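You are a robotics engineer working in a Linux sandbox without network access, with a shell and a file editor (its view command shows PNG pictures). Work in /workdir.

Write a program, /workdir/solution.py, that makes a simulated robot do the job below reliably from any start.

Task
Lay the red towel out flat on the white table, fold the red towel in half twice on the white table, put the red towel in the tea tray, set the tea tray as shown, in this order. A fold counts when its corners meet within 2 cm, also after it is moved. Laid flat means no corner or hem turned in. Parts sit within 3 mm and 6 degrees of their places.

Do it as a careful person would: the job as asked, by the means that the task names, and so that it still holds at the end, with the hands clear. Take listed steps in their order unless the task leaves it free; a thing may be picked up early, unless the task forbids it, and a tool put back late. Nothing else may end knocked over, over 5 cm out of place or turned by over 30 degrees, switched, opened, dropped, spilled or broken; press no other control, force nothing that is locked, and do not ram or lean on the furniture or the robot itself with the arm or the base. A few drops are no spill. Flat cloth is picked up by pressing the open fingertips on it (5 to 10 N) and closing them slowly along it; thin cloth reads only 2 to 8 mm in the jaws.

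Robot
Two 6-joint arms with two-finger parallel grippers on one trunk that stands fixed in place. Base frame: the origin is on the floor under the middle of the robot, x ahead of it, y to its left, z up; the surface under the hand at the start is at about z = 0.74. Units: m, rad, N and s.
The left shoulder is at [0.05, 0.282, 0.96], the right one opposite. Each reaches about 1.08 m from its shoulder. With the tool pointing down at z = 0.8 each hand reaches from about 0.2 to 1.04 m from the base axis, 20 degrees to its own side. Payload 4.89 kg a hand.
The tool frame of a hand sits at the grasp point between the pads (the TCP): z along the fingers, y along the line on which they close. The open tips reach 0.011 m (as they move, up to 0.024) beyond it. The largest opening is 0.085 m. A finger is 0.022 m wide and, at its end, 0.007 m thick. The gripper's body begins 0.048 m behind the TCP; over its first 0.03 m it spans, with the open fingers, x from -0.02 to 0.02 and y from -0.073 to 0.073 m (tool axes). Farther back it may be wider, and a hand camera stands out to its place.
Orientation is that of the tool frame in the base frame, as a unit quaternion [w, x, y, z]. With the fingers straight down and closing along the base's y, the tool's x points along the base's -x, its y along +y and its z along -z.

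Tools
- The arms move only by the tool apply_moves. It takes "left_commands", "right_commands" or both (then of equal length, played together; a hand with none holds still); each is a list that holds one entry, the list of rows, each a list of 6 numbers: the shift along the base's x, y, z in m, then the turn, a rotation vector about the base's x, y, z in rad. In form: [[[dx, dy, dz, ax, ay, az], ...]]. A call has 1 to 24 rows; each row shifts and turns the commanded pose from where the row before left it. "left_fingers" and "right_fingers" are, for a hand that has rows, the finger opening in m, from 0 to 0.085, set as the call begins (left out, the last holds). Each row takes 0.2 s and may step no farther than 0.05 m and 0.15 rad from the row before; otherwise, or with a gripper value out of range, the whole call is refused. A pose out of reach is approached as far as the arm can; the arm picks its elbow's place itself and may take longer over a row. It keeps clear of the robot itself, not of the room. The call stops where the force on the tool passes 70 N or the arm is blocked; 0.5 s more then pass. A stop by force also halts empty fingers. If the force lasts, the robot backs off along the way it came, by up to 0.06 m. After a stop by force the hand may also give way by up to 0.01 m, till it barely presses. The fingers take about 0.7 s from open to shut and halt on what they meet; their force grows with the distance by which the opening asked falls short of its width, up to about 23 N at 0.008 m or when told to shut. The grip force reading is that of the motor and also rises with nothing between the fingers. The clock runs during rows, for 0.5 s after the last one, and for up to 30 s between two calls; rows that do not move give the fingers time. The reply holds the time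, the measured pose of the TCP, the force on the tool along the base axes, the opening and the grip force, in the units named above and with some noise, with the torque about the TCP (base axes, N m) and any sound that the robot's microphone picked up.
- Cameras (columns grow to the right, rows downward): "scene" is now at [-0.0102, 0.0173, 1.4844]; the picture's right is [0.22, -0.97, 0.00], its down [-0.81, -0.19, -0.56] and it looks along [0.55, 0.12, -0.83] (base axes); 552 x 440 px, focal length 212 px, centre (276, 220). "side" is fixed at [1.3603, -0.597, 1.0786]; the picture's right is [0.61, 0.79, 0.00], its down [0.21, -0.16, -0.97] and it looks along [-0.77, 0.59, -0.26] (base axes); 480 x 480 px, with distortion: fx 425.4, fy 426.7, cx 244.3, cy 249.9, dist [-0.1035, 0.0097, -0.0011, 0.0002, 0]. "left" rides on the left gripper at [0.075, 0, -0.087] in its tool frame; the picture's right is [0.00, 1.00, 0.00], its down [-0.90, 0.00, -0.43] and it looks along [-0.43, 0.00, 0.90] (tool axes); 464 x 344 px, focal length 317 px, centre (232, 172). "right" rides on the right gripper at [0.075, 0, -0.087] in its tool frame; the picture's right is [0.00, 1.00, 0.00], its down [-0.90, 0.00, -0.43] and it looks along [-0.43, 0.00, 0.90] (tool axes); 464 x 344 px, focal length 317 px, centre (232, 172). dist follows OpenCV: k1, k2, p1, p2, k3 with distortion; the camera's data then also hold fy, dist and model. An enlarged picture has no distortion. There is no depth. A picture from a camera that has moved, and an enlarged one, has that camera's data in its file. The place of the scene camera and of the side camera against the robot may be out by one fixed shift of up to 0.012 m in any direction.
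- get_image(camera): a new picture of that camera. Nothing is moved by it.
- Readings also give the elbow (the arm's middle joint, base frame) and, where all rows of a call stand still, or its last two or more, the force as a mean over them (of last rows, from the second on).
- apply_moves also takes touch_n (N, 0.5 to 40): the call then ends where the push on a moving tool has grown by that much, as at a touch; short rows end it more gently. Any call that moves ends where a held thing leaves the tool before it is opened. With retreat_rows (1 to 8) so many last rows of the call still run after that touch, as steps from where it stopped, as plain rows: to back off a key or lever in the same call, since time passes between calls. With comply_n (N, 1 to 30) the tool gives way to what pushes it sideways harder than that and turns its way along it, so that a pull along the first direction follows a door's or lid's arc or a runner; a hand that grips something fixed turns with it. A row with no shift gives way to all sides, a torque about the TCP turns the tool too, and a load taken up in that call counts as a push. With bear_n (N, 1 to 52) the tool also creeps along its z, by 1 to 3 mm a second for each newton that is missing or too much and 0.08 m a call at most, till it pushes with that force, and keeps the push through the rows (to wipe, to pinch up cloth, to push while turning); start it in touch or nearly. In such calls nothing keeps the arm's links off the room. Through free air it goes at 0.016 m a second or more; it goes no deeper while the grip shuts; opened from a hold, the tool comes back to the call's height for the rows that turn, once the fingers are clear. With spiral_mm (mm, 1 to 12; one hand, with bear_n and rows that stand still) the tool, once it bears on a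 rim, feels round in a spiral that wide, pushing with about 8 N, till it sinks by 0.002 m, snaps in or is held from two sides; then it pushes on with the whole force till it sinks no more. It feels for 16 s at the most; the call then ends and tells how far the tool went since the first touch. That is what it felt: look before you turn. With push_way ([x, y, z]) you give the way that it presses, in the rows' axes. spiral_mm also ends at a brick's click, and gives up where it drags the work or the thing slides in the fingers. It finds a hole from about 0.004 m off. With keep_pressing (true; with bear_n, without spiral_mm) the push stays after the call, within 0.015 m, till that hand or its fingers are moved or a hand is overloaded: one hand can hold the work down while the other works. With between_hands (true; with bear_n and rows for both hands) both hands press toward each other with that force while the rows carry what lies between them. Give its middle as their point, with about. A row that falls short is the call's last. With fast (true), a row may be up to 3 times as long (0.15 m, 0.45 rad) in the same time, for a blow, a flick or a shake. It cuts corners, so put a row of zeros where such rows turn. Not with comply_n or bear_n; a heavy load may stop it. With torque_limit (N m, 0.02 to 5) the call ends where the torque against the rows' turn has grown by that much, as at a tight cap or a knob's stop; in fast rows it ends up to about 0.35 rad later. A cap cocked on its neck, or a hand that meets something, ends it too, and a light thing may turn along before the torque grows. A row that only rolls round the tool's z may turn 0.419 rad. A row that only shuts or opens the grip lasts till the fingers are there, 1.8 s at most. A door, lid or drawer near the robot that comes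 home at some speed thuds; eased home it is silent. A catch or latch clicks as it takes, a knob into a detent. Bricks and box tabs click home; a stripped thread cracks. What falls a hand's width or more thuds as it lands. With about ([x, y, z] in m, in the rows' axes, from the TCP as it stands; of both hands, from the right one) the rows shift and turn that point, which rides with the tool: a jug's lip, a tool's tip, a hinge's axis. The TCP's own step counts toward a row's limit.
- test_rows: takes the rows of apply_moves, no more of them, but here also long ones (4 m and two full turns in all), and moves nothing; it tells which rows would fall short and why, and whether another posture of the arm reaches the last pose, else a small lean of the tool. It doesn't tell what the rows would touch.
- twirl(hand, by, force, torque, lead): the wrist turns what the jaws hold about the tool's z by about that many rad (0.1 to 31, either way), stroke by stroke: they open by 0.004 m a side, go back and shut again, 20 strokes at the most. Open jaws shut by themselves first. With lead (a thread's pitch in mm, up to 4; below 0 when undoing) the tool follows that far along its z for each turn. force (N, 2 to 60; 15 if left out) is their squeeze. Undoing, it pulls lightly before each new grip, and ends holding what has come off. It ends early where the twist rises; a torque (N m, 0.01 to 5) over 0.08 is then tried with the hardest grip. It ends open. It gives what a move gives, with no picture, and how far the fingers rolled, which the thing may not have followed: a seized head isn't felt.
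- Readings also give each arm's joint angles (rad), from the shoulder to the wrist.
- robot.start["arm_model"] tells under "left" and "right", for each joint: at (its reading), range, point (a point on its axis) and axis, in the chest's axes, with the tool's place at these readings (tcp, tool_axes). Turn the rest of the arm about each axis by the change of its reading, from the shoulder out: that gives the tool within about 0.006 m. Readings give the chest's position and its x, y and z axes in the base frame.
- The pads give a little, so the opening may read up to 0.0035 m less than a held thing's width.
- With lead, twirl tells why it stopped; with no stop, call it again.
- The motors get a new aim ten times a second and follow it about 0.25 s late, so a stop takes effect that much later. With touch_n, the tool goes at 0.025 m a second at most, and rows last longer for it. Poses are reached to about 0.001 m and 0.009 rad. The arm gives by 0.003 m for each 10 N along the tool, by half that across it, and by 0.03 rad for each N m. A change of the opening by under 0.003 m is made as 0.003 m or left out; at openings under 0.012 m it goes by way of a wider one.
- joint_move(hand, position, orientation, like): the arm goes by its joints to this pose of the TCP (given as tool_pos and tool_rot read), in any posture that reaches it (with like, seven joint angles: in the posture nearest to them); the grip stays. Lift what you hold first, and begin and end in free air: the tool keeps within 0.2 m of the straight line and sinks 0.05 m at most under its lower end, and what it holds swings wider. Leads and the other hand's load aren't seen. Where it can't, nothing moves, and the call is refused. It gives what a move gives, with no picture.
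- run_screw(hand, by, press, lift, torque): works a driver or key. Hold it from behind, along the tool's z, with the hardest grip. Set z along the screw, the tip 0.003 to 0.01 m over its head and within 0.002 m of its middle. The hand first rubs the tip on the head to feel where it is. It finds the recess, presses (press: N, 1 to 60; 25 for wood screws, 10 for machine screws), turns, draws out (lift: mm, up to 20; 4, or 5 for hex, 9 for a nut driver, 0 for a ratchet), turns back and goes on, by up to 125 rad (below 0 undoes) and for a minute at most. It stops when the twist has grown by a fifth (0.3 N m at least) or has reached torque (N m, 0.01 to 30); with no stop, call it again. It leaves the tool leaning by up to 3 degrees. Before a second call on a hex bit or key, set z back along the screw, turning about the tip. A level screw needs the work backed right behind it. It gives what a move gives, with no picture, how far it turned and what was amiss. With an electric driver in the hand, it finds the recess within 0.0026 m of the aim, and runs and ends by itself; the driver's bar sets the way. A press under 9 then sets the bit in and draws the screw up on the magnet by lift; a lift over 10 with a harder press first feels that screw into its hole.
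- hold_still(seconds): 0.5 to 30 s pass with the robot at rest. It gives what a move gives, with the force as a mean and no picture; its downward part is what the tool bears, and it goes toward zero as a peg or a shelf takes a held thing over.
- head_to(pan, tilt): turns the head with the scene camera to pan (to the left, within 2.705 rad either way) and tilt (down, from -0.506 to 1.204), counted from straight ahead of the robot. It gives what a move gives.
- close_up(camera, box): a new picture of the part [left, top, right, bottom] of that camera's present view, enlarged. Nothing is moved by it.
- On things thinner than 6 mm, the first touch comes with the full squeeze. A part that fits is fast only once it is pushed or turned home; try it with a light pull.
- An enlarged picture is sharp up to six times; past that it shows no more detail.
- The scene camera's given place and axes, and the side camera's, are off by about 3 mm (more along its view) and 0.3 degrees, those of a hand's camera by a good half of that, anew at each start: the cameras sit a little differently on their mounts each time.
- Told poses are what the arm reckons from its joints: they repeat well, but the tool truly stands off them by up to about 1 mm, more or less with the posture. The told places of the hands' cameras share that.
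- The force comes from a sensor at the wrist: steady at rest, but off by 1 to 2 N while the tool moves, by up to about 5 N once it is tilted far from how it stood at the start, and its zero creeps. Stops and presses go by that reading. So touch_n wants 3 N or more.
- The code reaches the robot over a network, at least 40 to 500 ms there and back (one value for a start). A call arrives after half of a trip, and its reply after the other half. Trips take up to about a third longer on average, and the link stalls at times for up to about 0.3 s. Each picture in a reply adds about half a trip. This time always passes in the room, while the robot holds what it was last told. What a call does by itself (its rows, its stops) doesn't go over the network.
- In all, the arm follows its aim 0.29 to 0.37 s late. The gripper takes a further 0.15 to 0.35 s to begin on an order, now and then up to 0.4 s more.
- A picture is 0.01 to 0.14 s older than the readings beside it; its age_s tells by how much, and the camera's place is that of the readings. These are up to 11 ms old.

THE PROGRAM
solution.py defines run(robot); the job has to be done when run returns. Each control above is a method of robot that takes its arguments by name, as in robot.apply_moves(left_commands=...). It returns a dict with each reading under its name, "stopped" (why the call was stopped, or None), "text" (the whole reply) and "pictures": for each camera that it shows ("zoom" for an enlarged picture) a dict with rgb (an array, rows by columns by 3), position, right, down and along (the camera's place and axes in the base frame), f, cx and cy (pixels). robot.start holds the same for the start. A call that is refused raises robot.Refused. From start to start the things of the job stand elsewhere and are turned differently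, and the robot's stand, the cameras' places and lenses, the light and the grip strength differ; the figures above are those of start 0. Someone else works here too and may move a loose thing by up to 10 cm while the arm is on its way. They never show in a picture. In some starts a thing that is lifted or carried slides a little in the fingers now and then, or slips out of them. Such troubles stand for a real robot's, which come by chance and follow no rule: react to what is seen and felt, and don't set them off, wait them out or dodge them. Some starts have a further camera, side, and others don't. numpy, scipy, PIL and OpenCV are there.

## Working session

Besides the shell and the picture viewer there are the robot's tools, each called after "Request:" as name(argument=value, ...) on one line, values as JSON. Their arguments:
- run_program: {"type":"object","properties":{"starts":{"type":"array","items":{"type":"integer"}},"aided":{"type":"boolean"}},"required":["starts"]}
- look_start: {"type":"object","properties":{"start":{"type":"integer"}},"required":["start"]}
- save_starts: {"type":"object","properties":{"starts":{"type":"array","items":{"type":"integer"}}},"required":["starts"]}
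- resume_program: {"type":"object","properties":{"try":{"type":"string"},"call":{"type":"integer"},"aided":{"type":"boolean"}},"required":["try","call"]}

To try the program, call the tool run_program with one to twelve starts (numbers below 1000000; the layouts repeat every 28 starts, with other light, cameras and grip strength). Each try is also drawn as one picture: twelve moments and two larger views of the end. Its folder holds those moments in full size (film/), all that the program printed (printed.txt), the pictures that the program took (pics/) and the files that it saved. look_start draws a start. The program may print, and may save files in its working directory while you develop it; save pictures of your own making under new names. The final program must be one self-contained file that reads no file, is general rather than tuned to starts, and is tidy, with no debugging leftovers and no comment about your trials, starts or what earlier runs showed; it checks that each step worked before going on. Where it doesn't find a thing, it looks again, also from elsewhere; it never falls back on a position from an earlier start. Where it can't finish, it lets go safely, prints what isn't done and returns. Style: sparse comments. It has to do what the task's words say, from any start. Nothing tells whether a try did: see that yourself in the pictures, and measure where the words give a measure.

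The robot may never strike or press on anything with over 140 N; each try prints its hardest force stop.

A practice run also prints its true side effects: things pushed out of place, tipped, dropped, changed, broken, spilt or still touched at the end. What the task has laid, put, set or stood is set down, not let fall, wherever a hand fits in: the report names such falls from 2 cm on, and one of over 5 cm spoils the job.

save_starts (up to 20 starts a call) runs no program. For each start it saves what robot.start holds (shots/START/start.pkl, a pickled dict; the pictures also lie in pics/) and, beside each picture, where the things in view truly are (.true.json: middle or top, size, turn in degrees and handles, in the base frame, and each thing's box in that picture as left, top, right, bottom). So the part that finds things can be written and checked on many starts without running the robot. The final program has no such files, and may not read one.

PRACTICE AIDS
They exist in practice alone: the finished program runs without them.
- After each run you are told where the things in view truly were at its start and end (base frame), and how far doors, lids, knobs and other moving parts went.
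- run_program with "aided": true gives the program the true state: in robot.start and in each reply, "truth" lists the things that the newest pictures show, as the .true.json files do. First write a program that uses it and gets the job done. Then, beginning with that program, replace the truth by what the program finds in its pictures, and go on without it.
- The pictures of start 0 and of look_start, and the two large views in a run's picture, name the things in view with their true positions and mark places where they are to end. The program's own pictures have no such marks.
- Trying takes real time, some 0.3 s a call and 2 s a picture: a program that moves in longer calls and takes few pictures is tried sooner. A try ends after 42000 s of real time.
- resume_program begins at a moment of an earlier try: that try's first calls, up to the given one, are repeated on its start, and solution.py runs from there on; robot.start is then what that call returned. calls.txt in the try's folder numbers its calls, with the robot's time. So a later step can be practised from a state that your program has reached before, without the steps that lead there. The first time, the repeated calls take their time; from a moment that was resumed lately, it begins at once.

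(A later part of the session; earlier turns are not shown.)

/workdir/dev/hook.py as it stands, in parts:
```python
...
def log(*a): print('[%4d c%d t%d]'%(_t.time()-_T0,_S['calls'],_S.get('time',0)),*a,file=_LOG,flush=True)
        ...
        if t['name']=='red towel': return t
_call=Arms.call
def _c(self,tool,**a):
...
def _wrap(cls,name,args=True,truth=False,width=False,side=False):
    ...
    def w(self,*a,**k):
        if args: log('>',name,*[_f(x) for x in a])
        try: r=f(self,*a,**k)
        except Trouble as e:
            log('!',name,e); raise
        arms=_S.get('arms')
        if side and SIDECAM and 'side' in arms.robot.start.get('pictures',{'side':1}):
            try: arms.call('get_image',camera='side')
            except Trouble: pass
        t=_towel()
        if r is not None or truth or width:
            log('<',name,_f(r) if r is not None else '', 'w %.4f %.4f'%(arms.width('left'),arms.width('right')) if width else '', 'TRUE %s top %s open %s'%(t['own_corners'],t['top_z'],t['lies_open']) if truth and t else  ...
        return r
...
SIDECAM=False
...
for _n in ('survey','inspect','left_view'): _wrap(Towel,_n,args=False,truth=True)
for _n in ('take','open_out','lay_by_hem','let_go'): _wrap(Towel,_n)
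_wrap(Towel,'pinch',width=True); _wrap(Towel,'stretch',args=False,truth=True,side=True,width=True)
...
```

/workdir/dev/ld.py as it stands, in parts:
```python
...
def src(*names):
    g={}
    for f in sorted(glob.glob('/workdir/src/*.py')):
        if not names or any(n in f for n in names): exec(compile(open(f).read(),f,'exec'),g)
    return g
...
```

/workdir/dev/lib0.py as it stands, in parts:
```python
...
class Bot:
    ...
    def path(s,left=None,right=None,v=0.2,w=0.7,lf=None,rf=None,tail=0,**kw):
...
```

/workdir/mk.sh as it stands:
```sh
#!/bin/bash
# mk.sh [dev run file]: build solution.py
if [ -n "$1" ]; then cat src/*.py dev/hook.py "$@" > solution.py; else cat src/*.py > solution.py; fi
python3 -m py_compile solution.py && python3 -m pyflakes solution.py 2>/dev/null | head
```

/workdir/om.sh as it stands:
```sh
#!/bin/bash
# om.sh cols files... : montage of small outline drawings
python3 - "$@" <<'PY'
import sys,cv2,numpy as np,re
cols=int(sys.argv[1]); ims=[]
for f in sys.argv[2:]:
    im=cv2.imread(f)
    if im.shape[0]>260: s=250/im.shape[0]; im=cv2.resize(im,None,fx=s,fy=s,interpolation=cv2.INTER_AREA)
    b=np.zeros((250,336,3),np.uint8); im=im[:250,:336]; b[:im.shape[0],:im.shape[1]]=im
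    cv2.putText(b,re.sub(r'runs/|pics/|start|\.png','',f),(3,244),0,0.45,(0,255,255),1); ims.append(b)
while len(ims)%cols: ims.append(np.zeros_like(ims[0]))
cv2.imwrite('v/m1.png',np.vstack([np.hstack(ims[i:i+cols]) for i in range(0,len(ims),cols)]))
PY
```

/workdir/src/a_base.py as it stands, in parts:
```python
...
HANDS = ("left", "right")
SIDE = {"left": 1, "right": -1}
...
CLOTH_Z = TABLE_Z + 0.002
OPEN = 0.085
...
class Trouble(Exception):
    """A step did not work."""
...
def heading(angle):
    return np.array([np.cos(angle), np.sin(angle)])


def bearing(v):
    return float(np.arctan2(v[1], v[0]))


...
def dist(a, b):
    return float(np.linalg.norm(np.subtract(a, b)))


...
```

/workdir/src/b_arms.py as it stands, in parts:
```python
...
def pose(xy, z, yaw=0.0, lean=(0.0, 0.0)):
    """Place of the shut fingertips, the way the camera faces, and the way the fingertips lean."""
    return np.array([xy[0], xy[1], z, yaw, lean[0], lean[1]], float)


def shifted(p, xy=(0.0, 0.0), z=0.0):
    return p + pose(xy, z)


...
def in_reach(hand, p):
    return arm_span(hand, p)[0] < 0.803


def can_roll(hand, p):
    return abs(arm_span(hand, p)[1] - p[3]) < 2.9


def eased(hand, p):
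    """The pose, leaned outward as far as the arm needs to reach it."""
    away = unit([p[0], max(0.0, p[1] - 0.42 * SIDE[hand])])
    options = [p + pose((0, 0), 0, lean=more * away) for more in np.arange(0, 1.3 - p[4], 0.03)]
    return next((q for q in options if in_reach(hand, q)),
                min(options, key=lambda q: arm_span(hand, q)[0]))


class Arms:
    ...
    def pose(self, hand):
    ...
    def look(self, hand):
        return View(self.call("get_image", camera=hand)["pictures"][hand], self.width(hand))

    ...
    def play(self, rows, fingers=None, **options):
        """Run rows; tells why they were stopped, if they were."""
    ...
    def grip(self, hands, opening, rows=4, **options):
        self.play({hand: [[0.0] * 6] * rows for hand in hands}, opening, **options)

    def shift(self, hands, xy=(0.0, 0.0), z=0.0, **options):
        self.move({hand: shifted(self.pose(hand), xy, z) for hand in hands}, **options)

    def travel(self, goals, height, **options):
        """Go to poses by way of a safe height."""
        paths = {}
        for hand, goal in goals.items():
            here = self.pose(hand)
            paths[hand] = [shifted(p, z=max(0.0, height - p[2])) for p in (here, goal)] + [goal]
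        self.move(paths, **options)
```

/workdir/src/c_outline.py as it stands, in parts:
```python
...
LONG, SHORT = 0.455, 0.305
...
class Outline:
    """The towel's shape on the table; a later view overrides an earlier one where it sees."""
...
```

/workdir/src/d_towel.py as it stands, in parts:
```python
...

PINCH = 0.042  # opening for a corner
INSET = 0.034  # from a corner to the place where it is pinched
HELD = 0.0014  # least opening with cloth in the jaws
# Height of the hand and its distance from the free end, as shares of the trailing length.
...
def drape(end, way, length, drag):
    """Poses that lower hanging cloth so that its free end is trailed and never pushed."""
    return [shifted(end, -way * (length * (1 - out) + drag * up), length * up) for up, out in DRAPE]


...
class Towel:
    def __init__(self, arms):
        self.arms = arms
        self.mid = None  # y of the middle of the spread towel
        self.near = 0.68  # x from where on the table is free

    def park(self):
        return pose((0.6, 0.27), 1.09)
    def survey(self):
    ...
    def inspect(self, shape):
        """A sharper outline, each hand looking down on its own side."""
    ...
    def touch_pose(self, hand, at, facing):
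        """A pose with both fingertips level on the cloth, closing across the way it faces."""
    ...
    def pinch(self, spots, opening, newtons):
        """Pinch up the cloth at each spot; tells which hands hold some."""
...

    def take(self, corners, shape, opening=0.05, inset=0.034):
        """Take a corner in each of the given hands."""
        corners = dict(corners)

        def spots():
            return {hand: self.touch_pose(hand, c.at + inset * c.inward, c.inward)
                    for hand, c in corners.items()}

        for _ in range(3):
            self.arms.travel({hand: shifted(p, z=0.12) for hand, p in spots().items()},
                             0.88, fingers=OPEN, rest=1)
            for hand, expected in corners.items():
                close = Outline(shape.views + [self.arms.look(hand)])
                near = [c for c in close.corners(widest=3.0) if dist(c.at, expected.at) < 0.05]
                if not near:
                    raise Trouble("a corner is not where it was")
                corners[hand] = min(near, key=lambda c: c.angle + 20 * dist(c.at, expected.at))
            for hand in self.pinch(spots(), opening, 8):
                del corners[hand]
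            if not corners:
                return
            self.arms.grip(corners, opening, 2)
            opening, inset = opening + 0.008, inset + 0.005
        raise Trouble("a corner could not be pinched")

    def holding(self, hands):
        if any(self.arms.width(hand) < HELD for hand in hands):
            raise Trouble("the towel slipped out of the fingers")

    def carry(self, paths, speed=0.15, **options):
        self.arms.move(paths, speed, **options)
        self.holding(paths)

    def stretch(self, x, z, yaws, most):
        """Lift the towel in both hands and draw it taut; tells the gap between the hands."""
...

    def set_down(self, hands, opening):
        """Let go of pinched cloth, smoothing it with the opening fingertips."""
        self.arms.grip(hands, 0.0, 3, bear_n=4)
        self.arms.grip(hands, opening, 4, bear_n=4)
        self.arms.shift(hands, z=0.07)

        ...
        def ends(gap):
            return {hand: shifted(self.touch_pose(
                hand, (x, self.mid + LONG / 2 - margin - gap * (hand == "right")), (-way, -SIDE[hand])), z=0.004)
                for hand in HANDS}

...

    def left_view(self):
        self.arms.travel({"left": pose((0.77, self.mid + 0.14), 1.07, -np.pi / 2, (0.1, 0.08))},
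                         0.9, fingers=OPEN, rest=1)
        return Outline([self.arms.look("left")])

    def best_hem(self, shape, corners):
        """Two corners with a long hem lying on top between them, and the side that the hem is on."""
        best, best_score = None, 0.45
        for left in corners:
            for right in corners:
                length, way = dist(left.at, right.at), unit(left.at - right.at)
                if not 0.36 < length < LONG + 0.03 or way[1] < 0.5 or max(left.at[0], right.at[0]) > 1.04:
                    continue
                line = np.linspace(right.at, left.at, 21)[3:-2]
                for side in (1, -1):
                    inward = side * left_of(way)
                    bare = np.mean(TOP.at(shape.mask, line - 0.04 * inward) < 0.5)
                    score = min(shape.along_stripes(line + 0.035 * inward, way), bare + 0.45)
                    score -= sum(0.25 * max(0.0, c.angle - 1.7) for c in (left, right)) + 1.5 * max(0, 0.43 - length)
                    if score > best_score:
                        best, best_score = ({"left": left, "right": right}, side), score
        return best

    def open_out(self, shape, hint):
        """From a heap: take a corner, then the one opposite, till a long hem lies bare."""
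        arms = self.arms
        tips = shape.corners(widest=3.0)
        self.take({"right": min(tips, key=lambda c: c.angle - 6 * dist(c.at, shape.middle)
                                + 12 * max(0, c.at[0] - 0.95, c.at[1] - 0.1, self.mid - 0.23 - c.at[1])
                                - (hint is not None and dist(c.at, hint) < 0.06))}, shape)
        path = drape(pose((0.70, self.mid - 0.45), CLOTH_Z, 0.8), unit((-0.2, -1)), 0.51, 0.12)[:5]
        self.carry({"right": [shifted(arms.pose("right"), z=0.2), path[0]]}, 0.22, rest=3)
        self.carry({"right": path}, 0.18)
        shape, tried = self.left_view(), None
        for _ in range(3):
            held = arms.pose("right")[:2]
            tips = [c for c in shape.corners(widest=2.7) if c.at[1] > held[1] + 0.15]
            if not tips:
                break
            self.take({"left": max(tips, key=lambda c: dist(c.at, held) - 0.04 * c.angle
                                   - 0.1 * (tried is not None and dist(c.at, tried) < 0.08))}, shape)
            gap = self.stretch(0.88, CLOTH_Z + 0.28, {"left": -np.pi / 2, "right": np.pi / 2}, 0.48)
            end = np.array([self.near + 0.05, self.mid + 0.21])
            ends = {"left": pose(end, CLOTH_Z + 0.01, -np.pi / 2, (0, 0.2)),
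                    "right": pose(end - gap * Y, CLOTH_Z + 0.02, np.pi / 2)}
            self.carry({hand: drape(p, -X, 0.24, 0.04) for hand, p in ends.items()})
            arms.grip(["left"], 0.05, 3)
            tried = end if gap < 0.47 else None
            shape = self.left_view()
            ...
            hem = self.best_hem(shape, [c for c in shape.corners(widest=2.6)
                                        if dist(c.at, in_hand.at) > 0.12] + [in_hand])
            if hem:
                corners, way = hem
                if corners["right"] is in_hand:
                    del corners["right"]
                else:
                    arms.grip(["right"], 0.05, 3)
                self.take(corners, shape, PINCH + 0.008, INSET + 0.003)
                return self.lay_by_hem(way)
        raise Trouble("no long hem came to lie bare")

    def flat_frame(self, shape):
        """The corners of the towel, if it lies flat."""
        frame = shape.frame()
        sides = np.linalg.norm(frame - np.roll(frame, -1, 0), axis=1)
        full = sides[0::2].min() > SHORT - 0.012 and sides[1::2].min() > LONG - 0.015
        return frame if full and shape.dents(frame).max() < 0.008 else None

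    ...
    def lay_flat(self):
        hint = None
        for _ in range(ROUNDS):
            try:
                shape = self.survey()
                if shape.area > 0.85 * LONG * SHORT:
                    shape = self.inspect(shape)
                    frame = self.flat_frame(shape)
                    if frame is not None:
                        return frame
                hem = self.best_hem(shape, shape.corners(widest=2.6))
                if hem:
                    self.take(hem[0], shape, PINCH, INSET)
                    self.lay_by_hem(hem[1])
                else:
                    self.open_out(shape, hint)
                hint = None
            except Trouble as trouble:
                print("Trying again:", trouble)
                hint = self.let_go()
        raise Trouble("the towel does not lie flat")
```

```bash
cd /workdir && python3 - <<'EOF'
import re
s=open('src/d_towel.py').read()
s=s.replace('''PINCH = 0.042  # opening for a corner
INSET = 0.034  # from a corner to the place where it is pinched
''','''Pinch = namedtuple("Pinch", "opening inset skew twist")  # skew and twist turn place and hand off the bisector
ROUGH = Pinch(0.05, 0.034, 0.0, 0.0)
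FAR_HEM = Pinch(0.039, 0.03, 0.0, 0.0)
NEAR_HEM = Pinch(0.042, 0.037, 0.22, -np.pi / 4)
''')
a=s.index('    def take(self'); b=s.index('    def holding(')
s=s[:a]+'''    def take(self, corners, shape, how):
        """Take a corner in each of the given hands."""
        corners = dict(corners)

        def spots():
            return {hand: self.touch_pose(hand, c.at + how.inset * heading(bearing(c.inward) + SIDE[hand] * how.skew),
                                          heading(bearing(c.inward) + SIDE[hand] * how.twist))
                    for hand, c in corners.items()}

        for _ in range(3):
            self.arms.travel({hand: shifted(p, z=0.12) for hand, p in spots().items()},
                             0.88, fingers=OPEN, rest=1)
            for hand, expected in corners.items():
                close = Outline(shape.views + [self.arms.look(hand)])
                near = [c for c in close.corners(widest=3.0) if dist(c.at, expected.at) < 0.05]
                if not near:
                    raise Trouble("a corner is not where it was")
                corners[hand] = min(near, key=lambda c: c.angle + 20 * dist(c.at, expected.at))
            for hand in self.pinch(spots(), how.opening, 8):
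                del corners[hand]
            if not corners:
                return
            self.arms.grip(corners, how.opening, 2)
            how = how._replace(opening=how.opening + 0.006, inset=how.inset + 0.004)
        raise Trouble("a corner could not be pinched")

'''+s[b:]
a=s.index('    def set_down('); b=s.index('    def left_view(')
s=s[:a]+'''    def trail(self, ends, way, drag):
        """Draw the held hem taut and trail the towel onto the table, up to the hands' last poses."""
        length = SHORT - 0.04
        start = ends["left"][0] - way * (length + drag)
        gap = self.stretch(np.clip(start, self.near + 0.06, 0.88), CLOTH_Z + SHORT + 0.01,
                           {hand: p[3] for hand, p in ends.items()}, LONG - 0.03)
        paths = {hand: drape(pose((p[0], self.mid + SIDE[hand] * gap / 2), p[2], p[3], p[4:]), way * X, length, drag)
                 for hand, p in ends.items()}
        self.carry({hand: path[0] for hand, path in paths.items()}, rest=3)
        self.carry(paths, 0.13)

    def lay_by_far_hem(self):
        self.trail({hand: pose((1.04, 0), CLOTH_Z + 0.008, SIDE[hand] * -2.2, (0.3, 0.1 * (hand == "left")))
                    for hand in HANDS}, 1, 1.04 - self.near - SHORT + 0.06)
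        self.arms.grip(HANDS, 0.03, 3)
        self.arms.shift(HANDS, 0.02 * X, 0.07)

    def lay_by_near_hem(self):
        arms, opening = self.arms, NEAR_HEM.opening
        pull = opening / 2 + 0.015
        self.trail({hand: pose((self.near + 0.03 + pull - BACK, 0), CLOTH_Z + 0.012, -SIDE[hand] * np.pi / 2,
                               (0, 0.2 * (hand == "left"))) for hand in HANDS}, -1, 0.08)
        arms.shift(HANDS, BACK * X, -0.009, speed=0.05)
        for part in (0.0, 0.6, 1.0):
            arms.grip(HANDS, part * opening, 3, bear_n=6)
        arms.play({hand: [[-pull / 4, 0.001 * SIDE[hand], 0, 0, 0, 0]] * 4 for hand in HANDS}, bear_n=4)
        arms.shift(HANDS, z=0.07)

    def lay_by_hem(self, corners, shape, side):
        if side > 0:
            self.take(corners, shape, FAR_HEM)
            self.lay_by_far_hem()
        else:
            self.take(corners, shape, NEAR_HEM)
            self.lay_by_near_hem()
        self.held_side = side

'''+s[b:]
s=s.replace("(hint is not None and dist(c.at, hint) < 0.06))}, shape)","(hint is not None and dist(c.at, hint) < 0.06))}, shape, ROUGH)")
s=s.replace("dist(c.at, tried) < 0.08))}, shape)","dist(c.at, tried) < 0.08))}, shape, ROUGH)")
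s=s.replace('''                self.take(corners, shape, PINCH + 0.008, INSET + 0.003)
                return self.lay_by_hem(way)
''','''                return self.lay_by_hem(corners, shape, way)
''')
s=s.replace('''                    self.take(hem[0], shape, PINCH, INSET)
                    self.lay_by_hem(hem[1])
''','''                    self.lay_by_hem(hem[0], shape, hem[1])
''')
s=s.replace('''        best, best_score = None, 0.45
''','''        best, best_score = None, 0.0
''').replace('''                    if score > best_score:
                        best, best_score = ({"left": left, "right": right}, side), score
''','''                    rank = score + 0.5 * (side != self.held_side)
                    if score > 0.45 and rank > best_score:
                        best, best_score = ({"left": left, "right": right}, side), rank
''').replace("> 1.04:","> 1.1:")
s=s.replace('''        self.near = 0.68  # x from where on the table is free
''','''        self.near = 0.68  # x from where on the table is free
        self.held_side = 0  # the hem that was last in the hands: 1 far, -1 near
''')
s=s.replace("if shape.area > 0.85 * LONG * SHORT:","if shape.area > 0.85 * LONG * SHORT and self.held_side < 0:")
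open('src/d_towel.py','w').write(s)
h=open('dev/hook.py').read()
h=h.replace("for _n in ('take','open_out','lay_by_hem','let_go'): _wrap(Towel,_n)","for _n in ('open_out','lay_by_far_hem','lay_by_near_hem','let_go'): _wrap(Towel,_n)")
h=h.replace("'TRUE %s top %s open %s'%(t['own_corners'],t['top_z'],t['lies_open'])","_tt(t)")
h=h.replace("_call=Arms.call","""def _tt(t):
    c=np.array(t['own_corners']); d=np.linalg.norm(c-np.roll(c,-1,0),axis=1)
    return 'TRUE %s sides %s top %s open %s'%(t['own_corners'],(d*1000).astype(int).tolist(),t['top_z'],t['lies_open'])
_call=Arms.call""",1)
open('dev/hook.py','w').write(h)
EOF
cat > dev/r1.py <<'EOF'
ROUNDS=4; SIDECAM=False; BACK=0.01
def run(robot):
    global NEAR_HEM,BACK
    k=int(np.asarray(robot.start['pictures']['scene']['rgb']).sum())
    NEAR_HEM=[Pinch(0.042,0.037,0.22,-np.pi/4),Pinch(0.05,0.041,0.25,-np.pi/4),Pinch(0.038,0.033,0.15,-np.pi/4)][k%3]
    BACK=[0.0,0.012][k//3%2]; log('PARAM',k%3,BACK)
    arms=Arms(robot); t=Towel(arms)
    ff=Towel.flat_frame
    Towel.flat_frame=lambda s,o:(ff(s,o),None)[1]
    try: t.lay_flat()
    except Trouble as e: log('END',e)
    t.flat_frame(t.inspect(t.survey()))
EOF
./mk.sh dev/r1.py && python3 dev/mock.py | cut -c1-200 | tail -22
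cat > /tmp/q.py <<'EOF'
import sys; sys.path.insert(0,'/workdir/dev')
from ld import *
g=src(); globals().update(g)
for hand,y in (('left',0.16),('right',-0.25),('right',-0.3)):
    for x,z in ((1.04,0.75),(1.08,0.75),(1.09,1.03),(1.0,1.03)):
        p=eased(hand,pose((x,y),z,-SIDE[hand]*2.2,(0,0.1*(hand=='left')))); print(hand,x,z,np.round(p[4:],2),in_reach(hand,p),can_roll(hand,p))
EOF
python3 /tmp/q.py
```

```text
[   3 c26 t46] < stretch 0.3995 w 0.0030 0.0030 
[   4 c36 t64] < survey O(1.013)  
[   5 c39 t68] < inspect O(1.012)  
[   5 c39 t68] FLAT sides [0.302, 0.45, 0.302, 0.45] dents [1.0, 0.0, 1.0, 0.0]
[   5 c39 t68] < best_hem [{l:C(0.981,0.186 in-2.33 a92), r:C(0.979,-0.266 in2.28 a95)}, 1]  
[   7 c42 t70] > pinch {l:[0.959, 0.164, 0.742, -2.355, 0.141, 0.142], r:[0.959, -0.244, 0.742, 2.355, 0.035, -0.035]} 0.039 8
[   7 c46 t76] < pinch [left, right] w 0.0030 0.0030 
[   7 c46 t76] > lay_by_far_hem
[   7 c48 t81]    stop: touch
[   7 c48 t81] < stretch 0.3946 w 0.0030 0.0030 
[   7 c54 t95] < survey O(1.013)  
[   8 c54 t95] < best_hem [{l:C(0.680,0.186 in-0.83 a93), r:C(0.681,-0.266 in0.85 a96)}, -1]  
[   9 c57 t99] > pinch {l:[0.707, 0.165, 0.742, -1.572, 0.0, 0.25], r:[0.707, -0.245, 0.742, 1.572, 0.0, -0.0]} 0.038 8
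[   9 c61 t105] < pinch [left, right] w 0.0030 0.0030 
[   9 c61 t105] > lay_by_near_hem
[   9 c63 t109]    stop: touch
[   9 c63 t109] < stretch 0.3995 w 0.0030 0.0030 
[   9 c71 t124] END the towel does not lie flat
[   9 c73 t128] < survey O(1.013)  
[  10 c76 t131] < inspect O(1.012)  
[  10 c76 t131] FLAT sides [0.302, 0.45, 0.302, 0.45] dents [1.0, 0.0, 1.0, 0.0]

left 1.04 0.75 [0.51 0.1 ] True True
left 1.08 0.75 [0.78 0.1 ] True True
left 1.09 1.03 [0.99 0.1 ] True True
left 1.0 1.03 [0.51 0.1 ] True True
right 1.04 0.75 [0.36 0.06] True True
right 1.08 0.75 [0.53 0.08] True True
right 1.09 1.03 [0.77 0.12] True True
right 1.0 1.03 [0.38 0.07] True True
right 1.04 0.75 [0.33 0.04] True True
right 1.08 0.75 [0.51 0.06] True True
right 1.09 1.03 [0.72 0.08] True True
right 1.0 1.03 [0.36 0.04] True True
```

Request:
run_program(starts=[0,1,2,3,4,5,6,7,8,10], aided=true)

```text
start 0: the program ran to its end; ended at 257 s after 104 calls; force stops 0; side effects: none; picture: runs/035_start0/film.png
truly, at the start (base frame, m): red towel middle [0.93, -0.049, 0.768], its own corners [[0.955, -0.044, 0.741], [1.036, -0.049, 0.741], [0.87, -0.022, 0.755], [0.772, -0.105, 0.743]], 17% lying open; white table top [0.87, 0.085, 0.74], turned 0.0 degrees; tea tray top [0.395, -0.138, 0.744], turned 0.0 degrees; glass holder middle [0.287, 0.107, 0.755], turned 26.0 degrees; gold-rimmed tea glass middle [0.281, 0.184, 0.78], turned -85.0 degrees; glass holder middle [0.367, 0.111, 0.755], turned -7.0 degrees; gold-rimmed tea glass middle [0.378, 0.196, 0.78], turned -30.0 degrees; glass holder middle [0.515, 0.098, 0.755], turned 3.0 degrees; gold-rimmed tea glass middle [0.469, 0.184, 0.78], turned 67.0 degrees; sugar shaker middle [0.591, 0.19,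 0.772], turned -4.0 degrees; tea tray leaflet middle [0.44, 0.344, 0.873], turned 0.0 degrees; tea tray middle [0.395, -0.095, 0.752], turned 0.0 degrees; upholstery button middle [0.52, 0.5, 0.806], turned 90.0 degrees; button press lever middle [0.375, 0.582, 1.125], turned to -0.0 degrees (shut 0.0, open 80.0); upholstery button middle [0.52, 0.545, 0.806], turned 90.0 degrees; button press ram middle [0.36, 0.55, 0.896], slid to 0.0 (shut 0.0, open 0.042)
truly, at the end (base frame, m): red towel middle [0.828, -0.05, 0.742], its own corners [[0.985, 0.168, 0.751], [0.676, 0.179, 0.741], [0.707, -0.266, 0.744], [0.949, -0.272, 0.741]], 91% lying open; white table top [0.87, 0.085, 0.74], turned 0.0 degrees; tea tray top [0.395, -0.138, 0.744], turned 0.0 degrees; glass holder middle [0.287, 0.107, 0.755], turned 26.0 degrees; gold-rimmed tea glass middle [0.281, 0.184, 0.78], turned -85.0 degrees; glass holder middle [0.367, 0.111, 0.755], turned -7.0 degrees; gold-rimmed tea glass middle [0.378, 0.196, 0.78], turned -30.0 degrees; glass holder middle [0.515, 0.098, 0.755], turned 3.0 degrees; gold-rimmed tea glass middle [0.469, 0.184, 0.78], turned 67.0 degrees; sugar shaker middle [0.591, 0.19, 0.772], turned -4.0 degrees
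truly, parts that move: button press lever turns from 0 (shut) to 80 (open) degrees: -0 at the start, -0 to -0 on the way, -0 at the end; button press ram slides from 0 (shut) to 42 (open) mm: 0 at the start, 0 to 0 on the way, 0 at the end

start 1: the program ran to its end; ended at 238 s after 104 calls; force stops 0; side effects: none; picture: runs/035_start1/film.png
truly, at the start (base frame, m): red towel middle [0.93, -0.049, 0.768], its own corners [[0.955, -0.044, 0.741], [1.036, -0.049, 0.741], [0.87, -0.022, 0.755], [0.772, -0.105, 0.743]], 17% lying open; white table top [0.87, 0.085, 0.74], turned 0.0 degrees; tea tray top [0.395, -0.138, 0.744], turned 0.0 degrees; glass holder middle [0.262, 0.101, 0.755], turned 26.0 degrees; gold-rimmed tea glass middle [0.239, 0.189, 0.78], turned -7.0 degrees; glass holder middle [0.365, 0.111, 0.755], turned 13.0 degrees; gold-rimmed tea glass middle [0.326, 0.189, 0.78], turned -16.0 degrees; glass holder middle [0.444, 0.099, 0.755], turned 1.0 degrees; gold-rimmed tea glass middle [0.447, 0.189, 0.78], turned 50.0 degrees; sugar shaker middle [0.519, 0.099, 0.772], turned -3.0 degrees; tea tray leaflet middle [0.44, 0.344, 0.873], turned 0.0 degrees; tea tray middle [0.395, -0.095, 0.752], turned 0.0 degrees; upholstery button middle [0.52, 0.545, 0.806], turned 90.0 degrees; fixings tray middle [0.66, 0.57, 0.82], turned 90.0 degrees; button press lever middle [0.375, 0.582, 1.125], turned to -0.0 degrees (shut 0.0, open 80.0); hex nut middle [0.641, 0.582, 0.809], turned 91.0 degrees
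truly, at the end (base frame, m): red towel middle [0.838, -0.036, 0.741], its own corners [[0.995, 0.189, 0.741], [0.681, 0.191, 0.741], [0.68, -0.265, 0.741], [0.993, -0.263, 0.741]], 100% lying open; white table top [0.87, 0.085, 0.74], turned 0.0 degrees; tea tray top [0.395, -0.138, 0.744], turned 0.0 degrees; glass holder middle [0.262, 0.101, 0.755], turned 26.0 degrees; gold-rimmed tea glass middle [0.239, 0.189, 0.78], turned -7.0 degrees; glass holder middle [0.365, 0.111, 0.755], turned 13.0 degrees; gold-rimmed tea glass middle [0.326, 0.189, 0.78], turned -16.0 degrees; glass holder middle [0.444, 0.099, 0.755], turned 1.0 degrees; gold-rimmed tea glass middle [0.447, 0.189, 0.78], turned 50.0 degrees; sugar shaker middle [0.519, 0.099, 0.772], turned -3.0 degrees
truly, parts that move: button press lever turns from 0 (shut) to 80 (open) degrees: -0 at the start, -0 to -0 on the way, -0 at the end; button press ram slides from 0 (shut) to 42 (open) mm: 0 at the start, 0 to 0 on the way, 0 at the end

start 2: the program ran to its end; ended at 299 s after 111 calls; force stops 0; side effects: none; picture: runs/035_start2/film.png
truly, at the start (base frame, m): red towel middle [0.93, -0.099, 0.768], its own corners [[0.955, -0.094, 0.741], [1.036, -0.099, 0.741], [0.87, -0.072, 0.755], [0.772, -0.155, 0.743]], 17% lying open; white table top [0.87, 0.035, 0.74], turned 0.0 degrees; tea tray top [0.395, -0.188, 0.744], turned 0.0 degrees; glass holder middle [0.251, 0.057, 0.755], turned -169.0 degrees; gold-rimmed tea glass middle [0.256, 0.137, 0.78], turned 135.0 degrees; glass holder middle [0.344, 0.059, 0.755], turned -13.0 degrees; gold-rimmed tea glass middle [0.34, 0.137, 0.78], turned -141.0 degrees; glass holder middle [0.415, 0.14, 0.755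], turned -179.0 degrees; gold-rimmed tea glass middle [0.523, 0.148, 0.78], turned -92.0 degrees; sugar shaker middle [0.516, 0.071, 0.772], turned 171.0 degrees; hex nut middle [0.686, 0.458, 0.809], turned 93.0 degrees; hex nut middle [0.642, 0.46, 0.809], turned 89.0 degrees; hex nut middle [0.686, 0.495, 0.809], turned 92.0 degrees; hex nut middle [0.64, 0.493, 0.809], turned 90.0 degrees; fixings tray middle [0.66, 0.52, 0.82], turned 90.0 degrees; hex nut middle [0.685, 0.53, 0.809], turned 92.0 degrees
truly, at the end (base frame, m): red towel middle [0.82, -0.081, 0.742], its own corners [[0.966, 0.154, 0.741], [0.669, 0.138, 0.744], [0.674, -0.317, 0.741], [0.989, -0.299, 0.743]], 99% lying open; white table top [0.87, 0.035, 0.74], turned 0.0 degrees; tea tray top [0.395, -0.188, 0.744], turned 0.0 degrees; glass holder middle [0.251, 0.057, 0.755], turned -169.0 degrees; gold-rimmed tea glass middle [0.256, 0.137, 0.78], turned 135.0 degrees; glass holder middle [0.344, 0.059, 0.755], turned -13.0 degrees; gold-rimmed tea glass middle [0.34, 0.137, 0.78], turned -141.0 degrees; glass holder middle [0.415, 0.14, 0.755], turned -179.0 degrees; gold-rimmed tea glass middle [0.523, 0.148, 0.78], turned -92.0 degrees; sugar shaker middle [0.516, 0.071, 0.772], turned 171.0 degrees
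truly, parts that move: button press lever turns from 0 (shut) to 80 (open) degrees: -0 at the start, -0 to -0 on the way, -0 at the end

start 3: the program ran to its end; ended at 245 s after 104 calls; force stops 0; side effects: none; picture: runs/035_start3/film.png
truly, at the start (base frame, m): red towel middle [0.93, -0.049, 0.768], its own corners [[0.955, -0.044, 0.741], [1.036, -0.049, 0.741], [0.87, -0.022, 0.755], [0.772, -0.105, 0.743]], 17% lying open; white table top [0.87, 0.085, 0.74], turned 0.0 degrees; tea tray top [0.395, -0.138, 0.744], turned 0.0 degrees; glass holder middle [0.258, 0.108, 0.755], turned 6.0 degrees; gold-rimmed tea glass middle [0.267, 0.186, 0.78], turned 19.0 degrees; glass holder middle [0.345, 0.126, 0.755], turned -89.0 degrees; gold-rimmed tea glass middle [0.366, 0.192, 0.78], turned 1.0 degrees; glass holder middle [0.462, 0.113, 0.755], turned -5.0 degrees; gold-rimmed tea glass middle [0.496, 0.181, 0.78], turned -5.0 degrees; sugar shaker middle [0.633, 0.188, 0.772], turned 1.0 degrees; hex nut middle [0.686, 0.508, 0.809], turned 93.0 degrees; hex nut middle [0.642, 0.51, 0.809], turned 89.0 degrees; tea tray leaflet middle [0.435, 0.338, 0.873], turned -1.0 degrees; hex nut middle [0.64, 0.543, 0.809], turned 90.0 degrees; hex nut middle [0.686, 0.545, 0.809], turned 92.0 degrees; upholstery button middle [0.52, 0.5, 0.806], turned 90.0 degrees
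truly, at the end (base frame, m): red towel middle [0.836, -0.038, 0.741], its own corners [[0.994, 0.186, 0.749], [0.695, 0.175, 0.741], [0.678, -0.268, 0.741], [0.993, -0.265, 0.743]], 100% lying open; white table top [0.87, 0.085, 0.74], turned 0.0 degrees; tea tray top [0.395, -0.138, 0.744], turned 0.0 degrees; glass holder middle [0.258, 0.108, 0.755], turned 6.0 degrees; gold-rimmed tea glass middle [0.267, 0.186, 0.78], turned 19.0 degrees; glass holder middle [0.345, 0.126, 0.755], turned -89.0 degrees; gold-rimmed tea glass middle [0.366, 0.192, 0.78], turned 1.0 degrees; glass holder middle [0.462, 0.113, 0.755], turned -5.0 degrees; gold-rimmed tea glass middle [0.496, 0.181, 0.78], turned -5.0 degrees; sugar shaker middle [0.633, 0.188, 0.772], turned 1.0 degrees
truly, parts that move: button press lever turns from 0 (shut) to 80 (open) degrees: -0 at the start, -0 to -0 on the way, -0 at the end

start 4: the program ran to its end; ended at 257 s after 104 calls; force stops 0; side effects: none; picture: runs/035_start4/film.png
truly, at the start (base frame, m): red towel middle [0.93, -0.049, 0.768], its own corners [[0.955, -0.044, 0.741], [1.036, -0.049, 0.741], [0.87, -0.022, 0.755], [0.772, -0.105, 0.743]], 17% lying open; white table top [0.87, 0.085, 0.74], turned 0.0 degrees; tea tray top [0.395, -0.138, 0.744], turned 0.0 degrees; glass holder middle [0.259, 0.127, 0.755], turned 7.0 degrees; gold-rimmed tea glass middle [0.287, 0.202, 0.78], turned -10.0 degrees; glass holder middle [0.34, 0.102, 0.755], turned -13.0 degrees; gold-rimmed tea glass middle [0.358, 0.189, 0.78], turned 3.0 degrees; glass holder middle [0.424, 0.106, 0.755], turned -176.0 degrees; gold-rimmed tea glass middle [0.435, 0.177, 0.78], turned -6.0 degrees; sugar shaker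 middle [0.518, 0.16, 0.772], turned -59.0 degrees; hex nut middle [0.686, 0.508, 0.809], turned 93.0 degrees; hex nut middle [0.642, 0.51, 0.809], turned 89.0 degrees; hex nut middle [0.686, 0.545, 0.809], turned 92.0 degrees; hex nut middle [0.64, 0.543, 0.809], turned 90.0 degrees; fixings tray middle [0.66, 0.57, 0.82], turned 90.0 degrees; hex nut middle [0.685, 0.58, 0.809], turned 92.0 degrees
truly, at the end (base frame, m): red towel middle [0.822, -0.038, 0.742], its own corners [[0.97, 0.196, 0.742], [0.665, 0.169, 0.741], [0.67, -0.269, 0.741], [0.984, -0.257, 0.741]], 95% lying open; white table top [0.87, 0.085, 0.74], turned 0.0 degrees; tea tray top [0.395, -0.138, 0.744], turned 0.0 degrees; glass holder middle [0.259, 0.127, 0.755], turned 7.0 degrees; gold-rimmed tea glass middle [0.287, 0.202, 0.78], turned -10.0 degrees; glass holder middle [0.34, 0.102, 0.755], turned -13.0 degrees; gold-rimmed tea glass middle [0.358, 0.189, 0.78], turned 3.0 degrees; glass holder middle [0.424, 0.106, 0.755], turned -176.0 degrees; gold-rimmed tea glass middle [0.435, 0.177, 0.78], turned -6.0 degrees; sugar shaker middle [0.518, 0.16, 0.772], turned -59.0 degrees
truly, parts that move: button press lever turns from 0 (shut) to 80 (open) degrees: -0 at the start, -0 to -0 on the way, -0 at the end

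start 5: the program ran to its end; ended at 222 s after 97 calls; force stops 0; side effects: none; picture: runs/035_start5/film.png
truly, at the start (base frame, m): red towel middle [0.93, -0.049, 0.768], its own corners [[0.955, -0.044, 0.741], [1.036, -0.049, 0.741], [0.87, -0.022, 0.755], [0.772, -0.105, 0.743]], 17% lying open; white table top [0.87, 0.085, 0.74], turned 0.0 degrees; tea tray top [0.395, -0.138, 0.744], turned 0.0 degrees; glass holder middle [0.27, 0.093, 0.755], turned 5.0 degrees; gold-rimmed tea glass middle [0.27, 0.175, 0.78], turned 3.0 degrees; glass holder middle [0.34, 0.094, 0.755], turned -6.0 degrees; gold-rimmed tea glass middle [0.337, 0.177, 0.78], turned 0.0 degrees; glass holder middle [0.439, 0.102, 0.755], turned 10.0 degrees; gold-rimmed tea glass middle [0.432, 0.18, 0.78], turned -2.0 degrees; sugar shaker middle [0.519, 0.156, 0.772], turned -8.0 degrees; tea tray leaflet middle [0.432, 0.341, 0.873], turned -1.0 degrees; upholstery button middle [0.52, 0.5, 0.806], turned 90.0 degrees; upholstery button middle [0.52, 0.545, 0.806], turned 90.0 degrees; button press ram middle [0.36, 0.55, 0.896], slid to 0.0 (shut 0.0, open 0.042); fixings tray middle [0.66, 0.57, 0.82], turned 90.0 degrees; upholstery button middle [0.52, 0.59, 0.806], turned 90.0 degrees
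truly, at the end (base frame, m): red towel middle [0.838, -0.038, 0.741], its own corners [[0.997, 0.188, 0.745], [0.679, 0.188, 0.741], [0.683, -0.266, 0.741], [0.992, -0.264, 0.741]], 99% lying open; white table top [0.87, 0.085, 0.74], turned 0.0 degrees; tea tray top [0.395, -0.138, 0.744], turned 0.0 degrees; glass holder middle [0.27, 0.093, 0.755], turned 5.0 degrees; gold-rimmed tea glass middle [0.27, 0.175, 0.78], turned 3.0 degrees; glass holder middle [0.34, 0.094, 0.755], turned -6.0 degrees; gold-rimmed tea glass middle [0.337, 0.177, 0.78], turned 0.0 degrees; glass holder middle [0.439, 0.102, 0.755], turned 10.0 degrees; gold-rimmed tea glass middle [0.432, 0.18, 0.78], turned -2.0 degrees; sugar shaker middle [0.519, 0.156, 0.772], turned -8.0 degrees
truly, parts that move: button press ram slides from 0 (shut) to 42 (open) mm: 0 at the start, 0 to 0 on the way, 0 at the end; button press lever turns from 0 (shut) to 80 (open) degrees: -0 at the start, -0 to -0 on the way, -0 at the end

start 6: the program ran to its end; ended at 356 s after 137 calls; force stops 0; side effects: none; picture: runs/035_start6/film.png
truly, at the start (base frame, m): red towel middle [0.93, -0.099, 0.768], its own corners [[0.955, -0.094, 0.741], [1.036, -0.099, 0.741], [0.87, -0.072, 0.755], [0.772, -0.155, 0.743]], 17% lying open; white table top [0.87, 0.035, 0.74], turned 0.0 degrees; tea tray top [0.395, -0.188, 0.744], turned 0.0 degrees; glass holder middle [0.245, 0.059, 0.755], turned -5.0 degrees; gold-rimmed tea glass middle [0.253, 0.128, 0.78], turned -179.0 degrees; glass holder middle [0.334, 0.047, 0.755], turned -3.0 degrees; gold-rimmed tea glass middle [0.345, 0.126, 0.78], turned 7.0 degrees; glass holder middle [0.539, 0.046, 0.755], turned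 118.0 degrees; gold-rimmed tea glass middle [0.43, 0.078, 0.78], turned 7.0 degrees; sugar shaker middle [0.542, 0.131, 0.772], turned 49.0 degrees; tea tray leaflet middle [0.44, 0.298, 0.873], turned -1.0 degrees; tea tray middle [0.395, -0.145, 0.752], turned 0.0 degrees; upholstery button middle [0.52, 0.45, 0.806], turned 90.0 degrees; button press lever middle [0.375, 0.532, 1.125], turned to -0.0 degrees (shut 0.0, open 80.0); button press ram middle [0.36, 0.5, 0.896], slid to 0.0 (shut 0.0, open 0.042); upholstery button middle [0.52, 0.495, 0.806], turned 90.0 degrees
truly, at the end (base frame, m): red towel middle [0.865, -0.067, 0.755], its own corners [[0.702, -0.085, 0.747], [0.846, -0.025, 0.742], [0.764, -0.012, 0.743], [0.995, 0.064, 0.749]], 25% lying open; white table top [0.87, 0.035, 0.74], turned 0.0 degrees; tea tray top [0.395, -0.188, 0.744], turned 0.0 degrees; glass holder middle [0.245, 0.059, 0.755], turned -5.0 degrees; gold-rimmed tea glass middle [0.253, 0.128, 0.78], turned -179.0 degrees; glass holder middle [0.334, 0.047, 0.755], turned -3.0 degrees; gold-rimmed tea glass middle [0.345, 0.126, 0.78], turned 7.0 degrees; glass holder middle [0.539, 0.046, 0.755], turned 118.0 degrees; gold-rimmed tea glass middle [0.43, 0.078, 0.78], turned 7.0 degrees; sugar shaker middle [0.542, 0.131, 0.772], turned 49.0 degrees
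truly, parts that move: button press lever turns from 0 (shut) to 80 (open) degrees: -0 at the start, -0 to -0 on the way, -0 at the end; button press ram slides from 0 (shut) to 42 (open) mm: 0 at the start, 0 to 0 on the way, 0 at the end
Trying again: stopped in row 5 (right hand): the held thing left the tool; the commanded pose is now the measured one
Trying again: no long hem came to lie bare

start 7: the program ran to its end; ended at 265 s after 104 calls; force stops 0; side effects: none; picture: runs/035_start7/film.png
truly, at the start (base frame, m): red towel middle [0.93, -0.049, 0.768], its own corners [[0.955, -0.044, 0.741], [1.036, -0.049, 0.741], [0.87, -0.022, 0.755], [0.772, -0.105, 0.743]], 17% lying open; white table top [0.87, 0.085, 0.74], turned 0.0 degrees; tea tray top [0.395, -0.138, 0.744], turned 0.0 degrees; glass holder middle [0.27, 0.108, 0.755], turned -5.0 degrees; gold-rimmed tea glass middle [0.291, 0.201, 0.78], turned 174.0 degrees; glass holder middle [0.357, 0.097, 0.755], turned -4.0 degrees; gold-rimmed tea glass middle [0.365, 0.189, 0.78], turned -7.0 degrees; glass holder middle [0.575, 0.187, 0.755], turned -59.0 degrees; gold-rimmed tea glass middle [0.446, 0.154, 0.78], turned 138.0 degrees; sugar shaker middle [0.541, 0.106, 0.772], turned 3.0 degrees; tea tray leaflet middle [0.44, 0.344, 0.873], turned 0.0 degrees; upholstery button middle [0.52, 0.5, 0.806], turned 90.0 degrees; hex nut middle [0.64, 0.543, 0.809], turned 90.0 degrees; hex nut middle [0.686, 0.545, 0.809], turned 92.0 degrees; upholstery button middle [0.52, 0.545, 0.806], turned 90.0 degrees; fixings tray middle [0.66, 0.57, 0.82], turned 90.0 degrees
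truly, at the end (base frame, m): red towel middle [0.836, -0.044, 0.741], its own corners [[0.992, 0.184, 0.741], [0.692, 0.17, 0.741], [0.68, -0.273, 0.741], [0.995, -0.27, 0.741]], 100% lying open; white table top [0.87, 0.085, 0.74], turned 0.0 degrees; tea tray top [0.395, -0.138, 0.744], turned 0.0 degrees; glass holder middle [0.27, 0.108, 0.755], turned -5.0 degrees; gold-rimmed tea glass middle [0.291, 0.201, 0.78], turned 174.0 degrees; glass holder middle [0.357, 0.097, 0.755], turned -4.0 degrees; gold-rimmed tea glass middle [0.365, 0.189, 0.78], turned -7.0 degrees; glass holder middle [0.575, 0.187, 0.755], turned -59.0 degrees; gold-rimmed tea glass middle [0.446, 0.154, 0.78], turned 138.0 degrees; sugar shaker middle [0.541, 0.106, 0.772], turned 3.0 degrees
truly, parts that move: button press lever turns from 0 (shut) to 80 (open) degrees: -0 at the start, -0 to -0 on the way, -0 at the end; button press ram slides from 0 (shut) to 42 (open) mm: 0 at the start, 0 to 0 on the way, 0 at the end

start 8: the program ran to its end; ended at 262 s after 111 calls; force stops 0; side effects: none; picture: runs/035_start8/film.png
truly, at the start (base frame, m): red towel middle [0.93, -0.049, 0.768], its own corners [[0.955, -0.044, 0.741], [1.036, -0.049, 0.741], [0.87, -0.022, 0.755], [0.772, -0.105, 0.743]], 17% lying open; white table top [0.87, 0.085, 0.74], turned 0.0 degrees; tea tray top [0.395, -0.138, 0.744], turned 0.0 degrees; glass holder middle [0.256, 0.097, 0.755], turned 16.0 degrees; gold-rimmed tea glass middle [0.291, 0.177, 0.78], turned 1.0 degrees; glass holder middle [0.357, 0.107, 0.755], turned -4.0 degrees; gold-rimmed tea glass middle [0.367, 0.192, 0.78], turned -4.0 degrees; glass holder middle [0.442, 0.113, 0.755],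 turned 164.0 degrees; gold-rimmed tea glass middle [0.507, 0.193, 0.78], turned 142.0 degrees; sugar shaker middle [0.605, 0.191, 0.772], turned 1.0 degrees; tea tray leaflet middle [0.44, 0.344, 0.873], turned 0.0 degrees; tea tray middle [0.395, -0.095, 0.752], turned 0.0 degrees; fixings tray middle [0.66, 0.57, 0.82], turned 90.0 degrees; upholstery button middle [0.52, 0.59, 0.806], turned 90.0 degrees; upholstery button middle [0.52, 0.635, 0.806], turned 90.0 degrees
truly, at the end (base frame, m): red towel middle [0.836, -0.041, 0.741], its own corners [[0.993, 0.185, 0.744], [0.677, 0.188, 0.741], [0.681, -0.27, 0.741], [0.992, -0.269, 0.741]], 100% lying open; white table top [0.87, 0.085, 0.74], turned 0.0 degrees; tea tray top [0.395, -0.138, 0.744], turned 0.0 degrees; glass holder middle [0.256, 0.097, 0.755], turned 16.0 degrees; gold-rimmed tea glass middle [0.291, 0.177, 0.78], turned 1.0 degrees; glass holder middle [0.357, 0.107, 0.755], turned -4.0 degrees; gold-rimmed tea glass middle [0.367, 0.192, 0.78], turned -4.0 degrees; glass holder middle [0.442, 0.113, 0.755], turned 164.0 degrees; gold-rimmed tea glass middle [0.507, 0.193, 0.78], turned 142.0 degrees; sugar shaker middle [0.605, 0.191, 0.772], turned 1.0 degrees

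start 10: the program ran to its end; ended at 273 s after 111 calls; force stops 0; side effects: none; picture: runs/035_start10/film.png
truly, at the start (base frame, m): red towel middle [0.93, -0.049, 0.768], its own corners [[0.955, -0.044, 0.741], [1.036, -0.049, 0.741], [0.87, -0.022, 0.755], [0.772, -0.105, 0.743]], 17% lying open; white table top [0.87, 0.085, 0.74], turned 0.0 degrees; tea tray top [0.395, -0.138, 0.744], turned 0.0 degrees; glass holder middle [0.25, 0.093, 0.755], turned -97.0 degrees; gold-rimmed tea glass middle [0.286, 0.192, 0.78], turned 6.0 degrees; glass holder middle [0.572, 0.199, 0.755], turned 175.0 degrees; gold-rimmed tea glass middle [0.368, 0.174, 0.78], turned -4.0 degrees; glass holder middle [0.414, 0.103, 0.755], turned 84.0 degrees; gold-rimmed tea glass middle [0.449, 0.189, 0.78], turned -167.0 degrees; sugar shaker middle [0.511, 0.105, 0.772], turned 17.0 degrees; tea tray leaflet middle [0.44, 0.344, 0.873], turned 0.0 degrees; upholstery button middle [0.52, 0.5, 0.806], turned 90.0 degrees; upholstery button middle [0.52, 0.545, 0.806], turned 90.0 degrees; tea tray middle [0.395, -0.095, 0.752], turned 0.0 degrees; button press ram middle [0.36, 0.55, 0.896], slid to 0.0 (shut 0.0, open 0.042); fixings tray middle [0.66, 0.57, 0.82], turned 90.0 degrees
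truly, at the end (base frame, m): red towel middle [0.826, -0.063, 0.743], its own corners [[0.98, 0.16, 0.741], [0.669, 0.156, 0.741], [0.708, -0.22, 0.742], [0.964, -0.289, 0.741]], 83% lying open; white table top [0.87, 0.085, 0.74], turned 0.0 degrees; tea tray top [0.395, -0.138, 0.744], turned 0.0 degrees; glass holder middle [0.25, 0.093, 0.755], turned -97.0 degrees; gold-rimmed tea glass middle [0.286, 0.192, 0.78], turned 6.0 degrees; glass holder middle [0.572, 0.199, 0.755], turned 175.0 degrees; gold-rimmed tea glass middle [0.368, 0.174, 0.78], turned -4.0 degrees; glass holder middle [0.414, 0.103, 0.755], turned 84.0 degrees; gold-rimmed tea glass middle [0.449, 0.189, 0.78], turned -167.0 degrees; sugar shaker middle [0.511, 0.105, 0.772], turned 17.0 degrees
truly, parts that move: button press ram slides from 0 (shut) to 42 (open) mm: 0 at the start, 0 to 0 on the way, 0 at the end; button press lever turns from 0 (shut) to 80 (open) degrees: -0 at the start, -0 to -0 on the way, -0 at the end
```

```bash
cd /workdir && for s in 0 1 2 3 4 5 6 7 8 10; do echo "s$s $(grep PARAM runs/035_start$s/log.txt | cut -d] -f2) : $(grep -E '< survey|> lay_by|> open_out|< pinch' runs/035_start$s/log.txt | sed -E 's/.*< survey.*top ([0-9.]+) open ([0-9.]+)/[\2]/; s/.*> lay_by_(far|near).*/\1/; s/.*> open_out.*/OO/; s/.*< pinch.* w 0.0*([0-9]+) 0.0*([0-9]+).*/\1,\2/' | tr '\n' ' ')"; done; ./om.sh 4 $(for s in 0 1 2 3 4 5 7 8; do ls runs/035_start$s/o_*_3.png | sed -n '1p;$p'; done)
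```

```text
s0  PARAM 1 0.012 : [0.17] OO 852,36 36,36 24,36 far [0.92] 24,28 near [1.0] 24,0 24,24 far [0.92] 24,32 near [0.91] 
s1  PARAM 2 0.012 : [0.17] OO 851,37 33,37 30,37 far [0.89] 22,22 near [1.0] 22,7 22,19 far [0.97] 22,30 near [1.0] 
s2  PARAM 1 0.012 : [0.17] OO 850,35 47,35 23,35 far [0.91] 27,23 near [0.97] 23,8 27,16 27,23 far [0.91] 27,23 near [0.99] 
s3  PARAM 1 0.0 : [0.17] OO 853,27 24,27 24,27 far [0.95] 27,24 near [0.93] 20,0 20,20 far [0.94] 27,27 near [1.0] 
s4  PARAM 1 0.0 : [0.17] OO 851,33 29,33 29,33 far [0.91] 24,24 near [0.99] 29,0 33,20 far [0.91] 24,24 near [0.95] 
s5  PARAM 2 0.0 : [0.17] OO 853,27 32,27 27,27 far [0.93] 25,25 near [0.97] 25,20 far [0.91] 25,32 near [0.99] 
s6  PARAM 0 0.0 : [0.17] OO 851,31 115,31 25,31 far [0.93] 25,25 near [0.98] 28,3 28,25 far [0.24] OO 851,45 28,39 39,39 31,39 [0.25] 
s7  PARAM 2 0.0 : [0.17] OO 853,28 97,28 20,28 far [0.9] 28,24 near [0.89] 20,0 20,20 far [0.95] 24,28 near [1.0] 
s8  PARAM 0 0.012 : [0.17] OO 851,32 28,32 24,32 far [0.9] 24,24 near [1.0] 24,3 24,18 24,28 far [0.89] 24,24 near [1.0] 
s10  PARAM 1 0.0 : [0.17] OO 853,32 32,32 24,32 far [0.89] 32,27 near [0.99] 27,0 27,16 27,19 far [0.81] 35,32 near [0.83] 
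```

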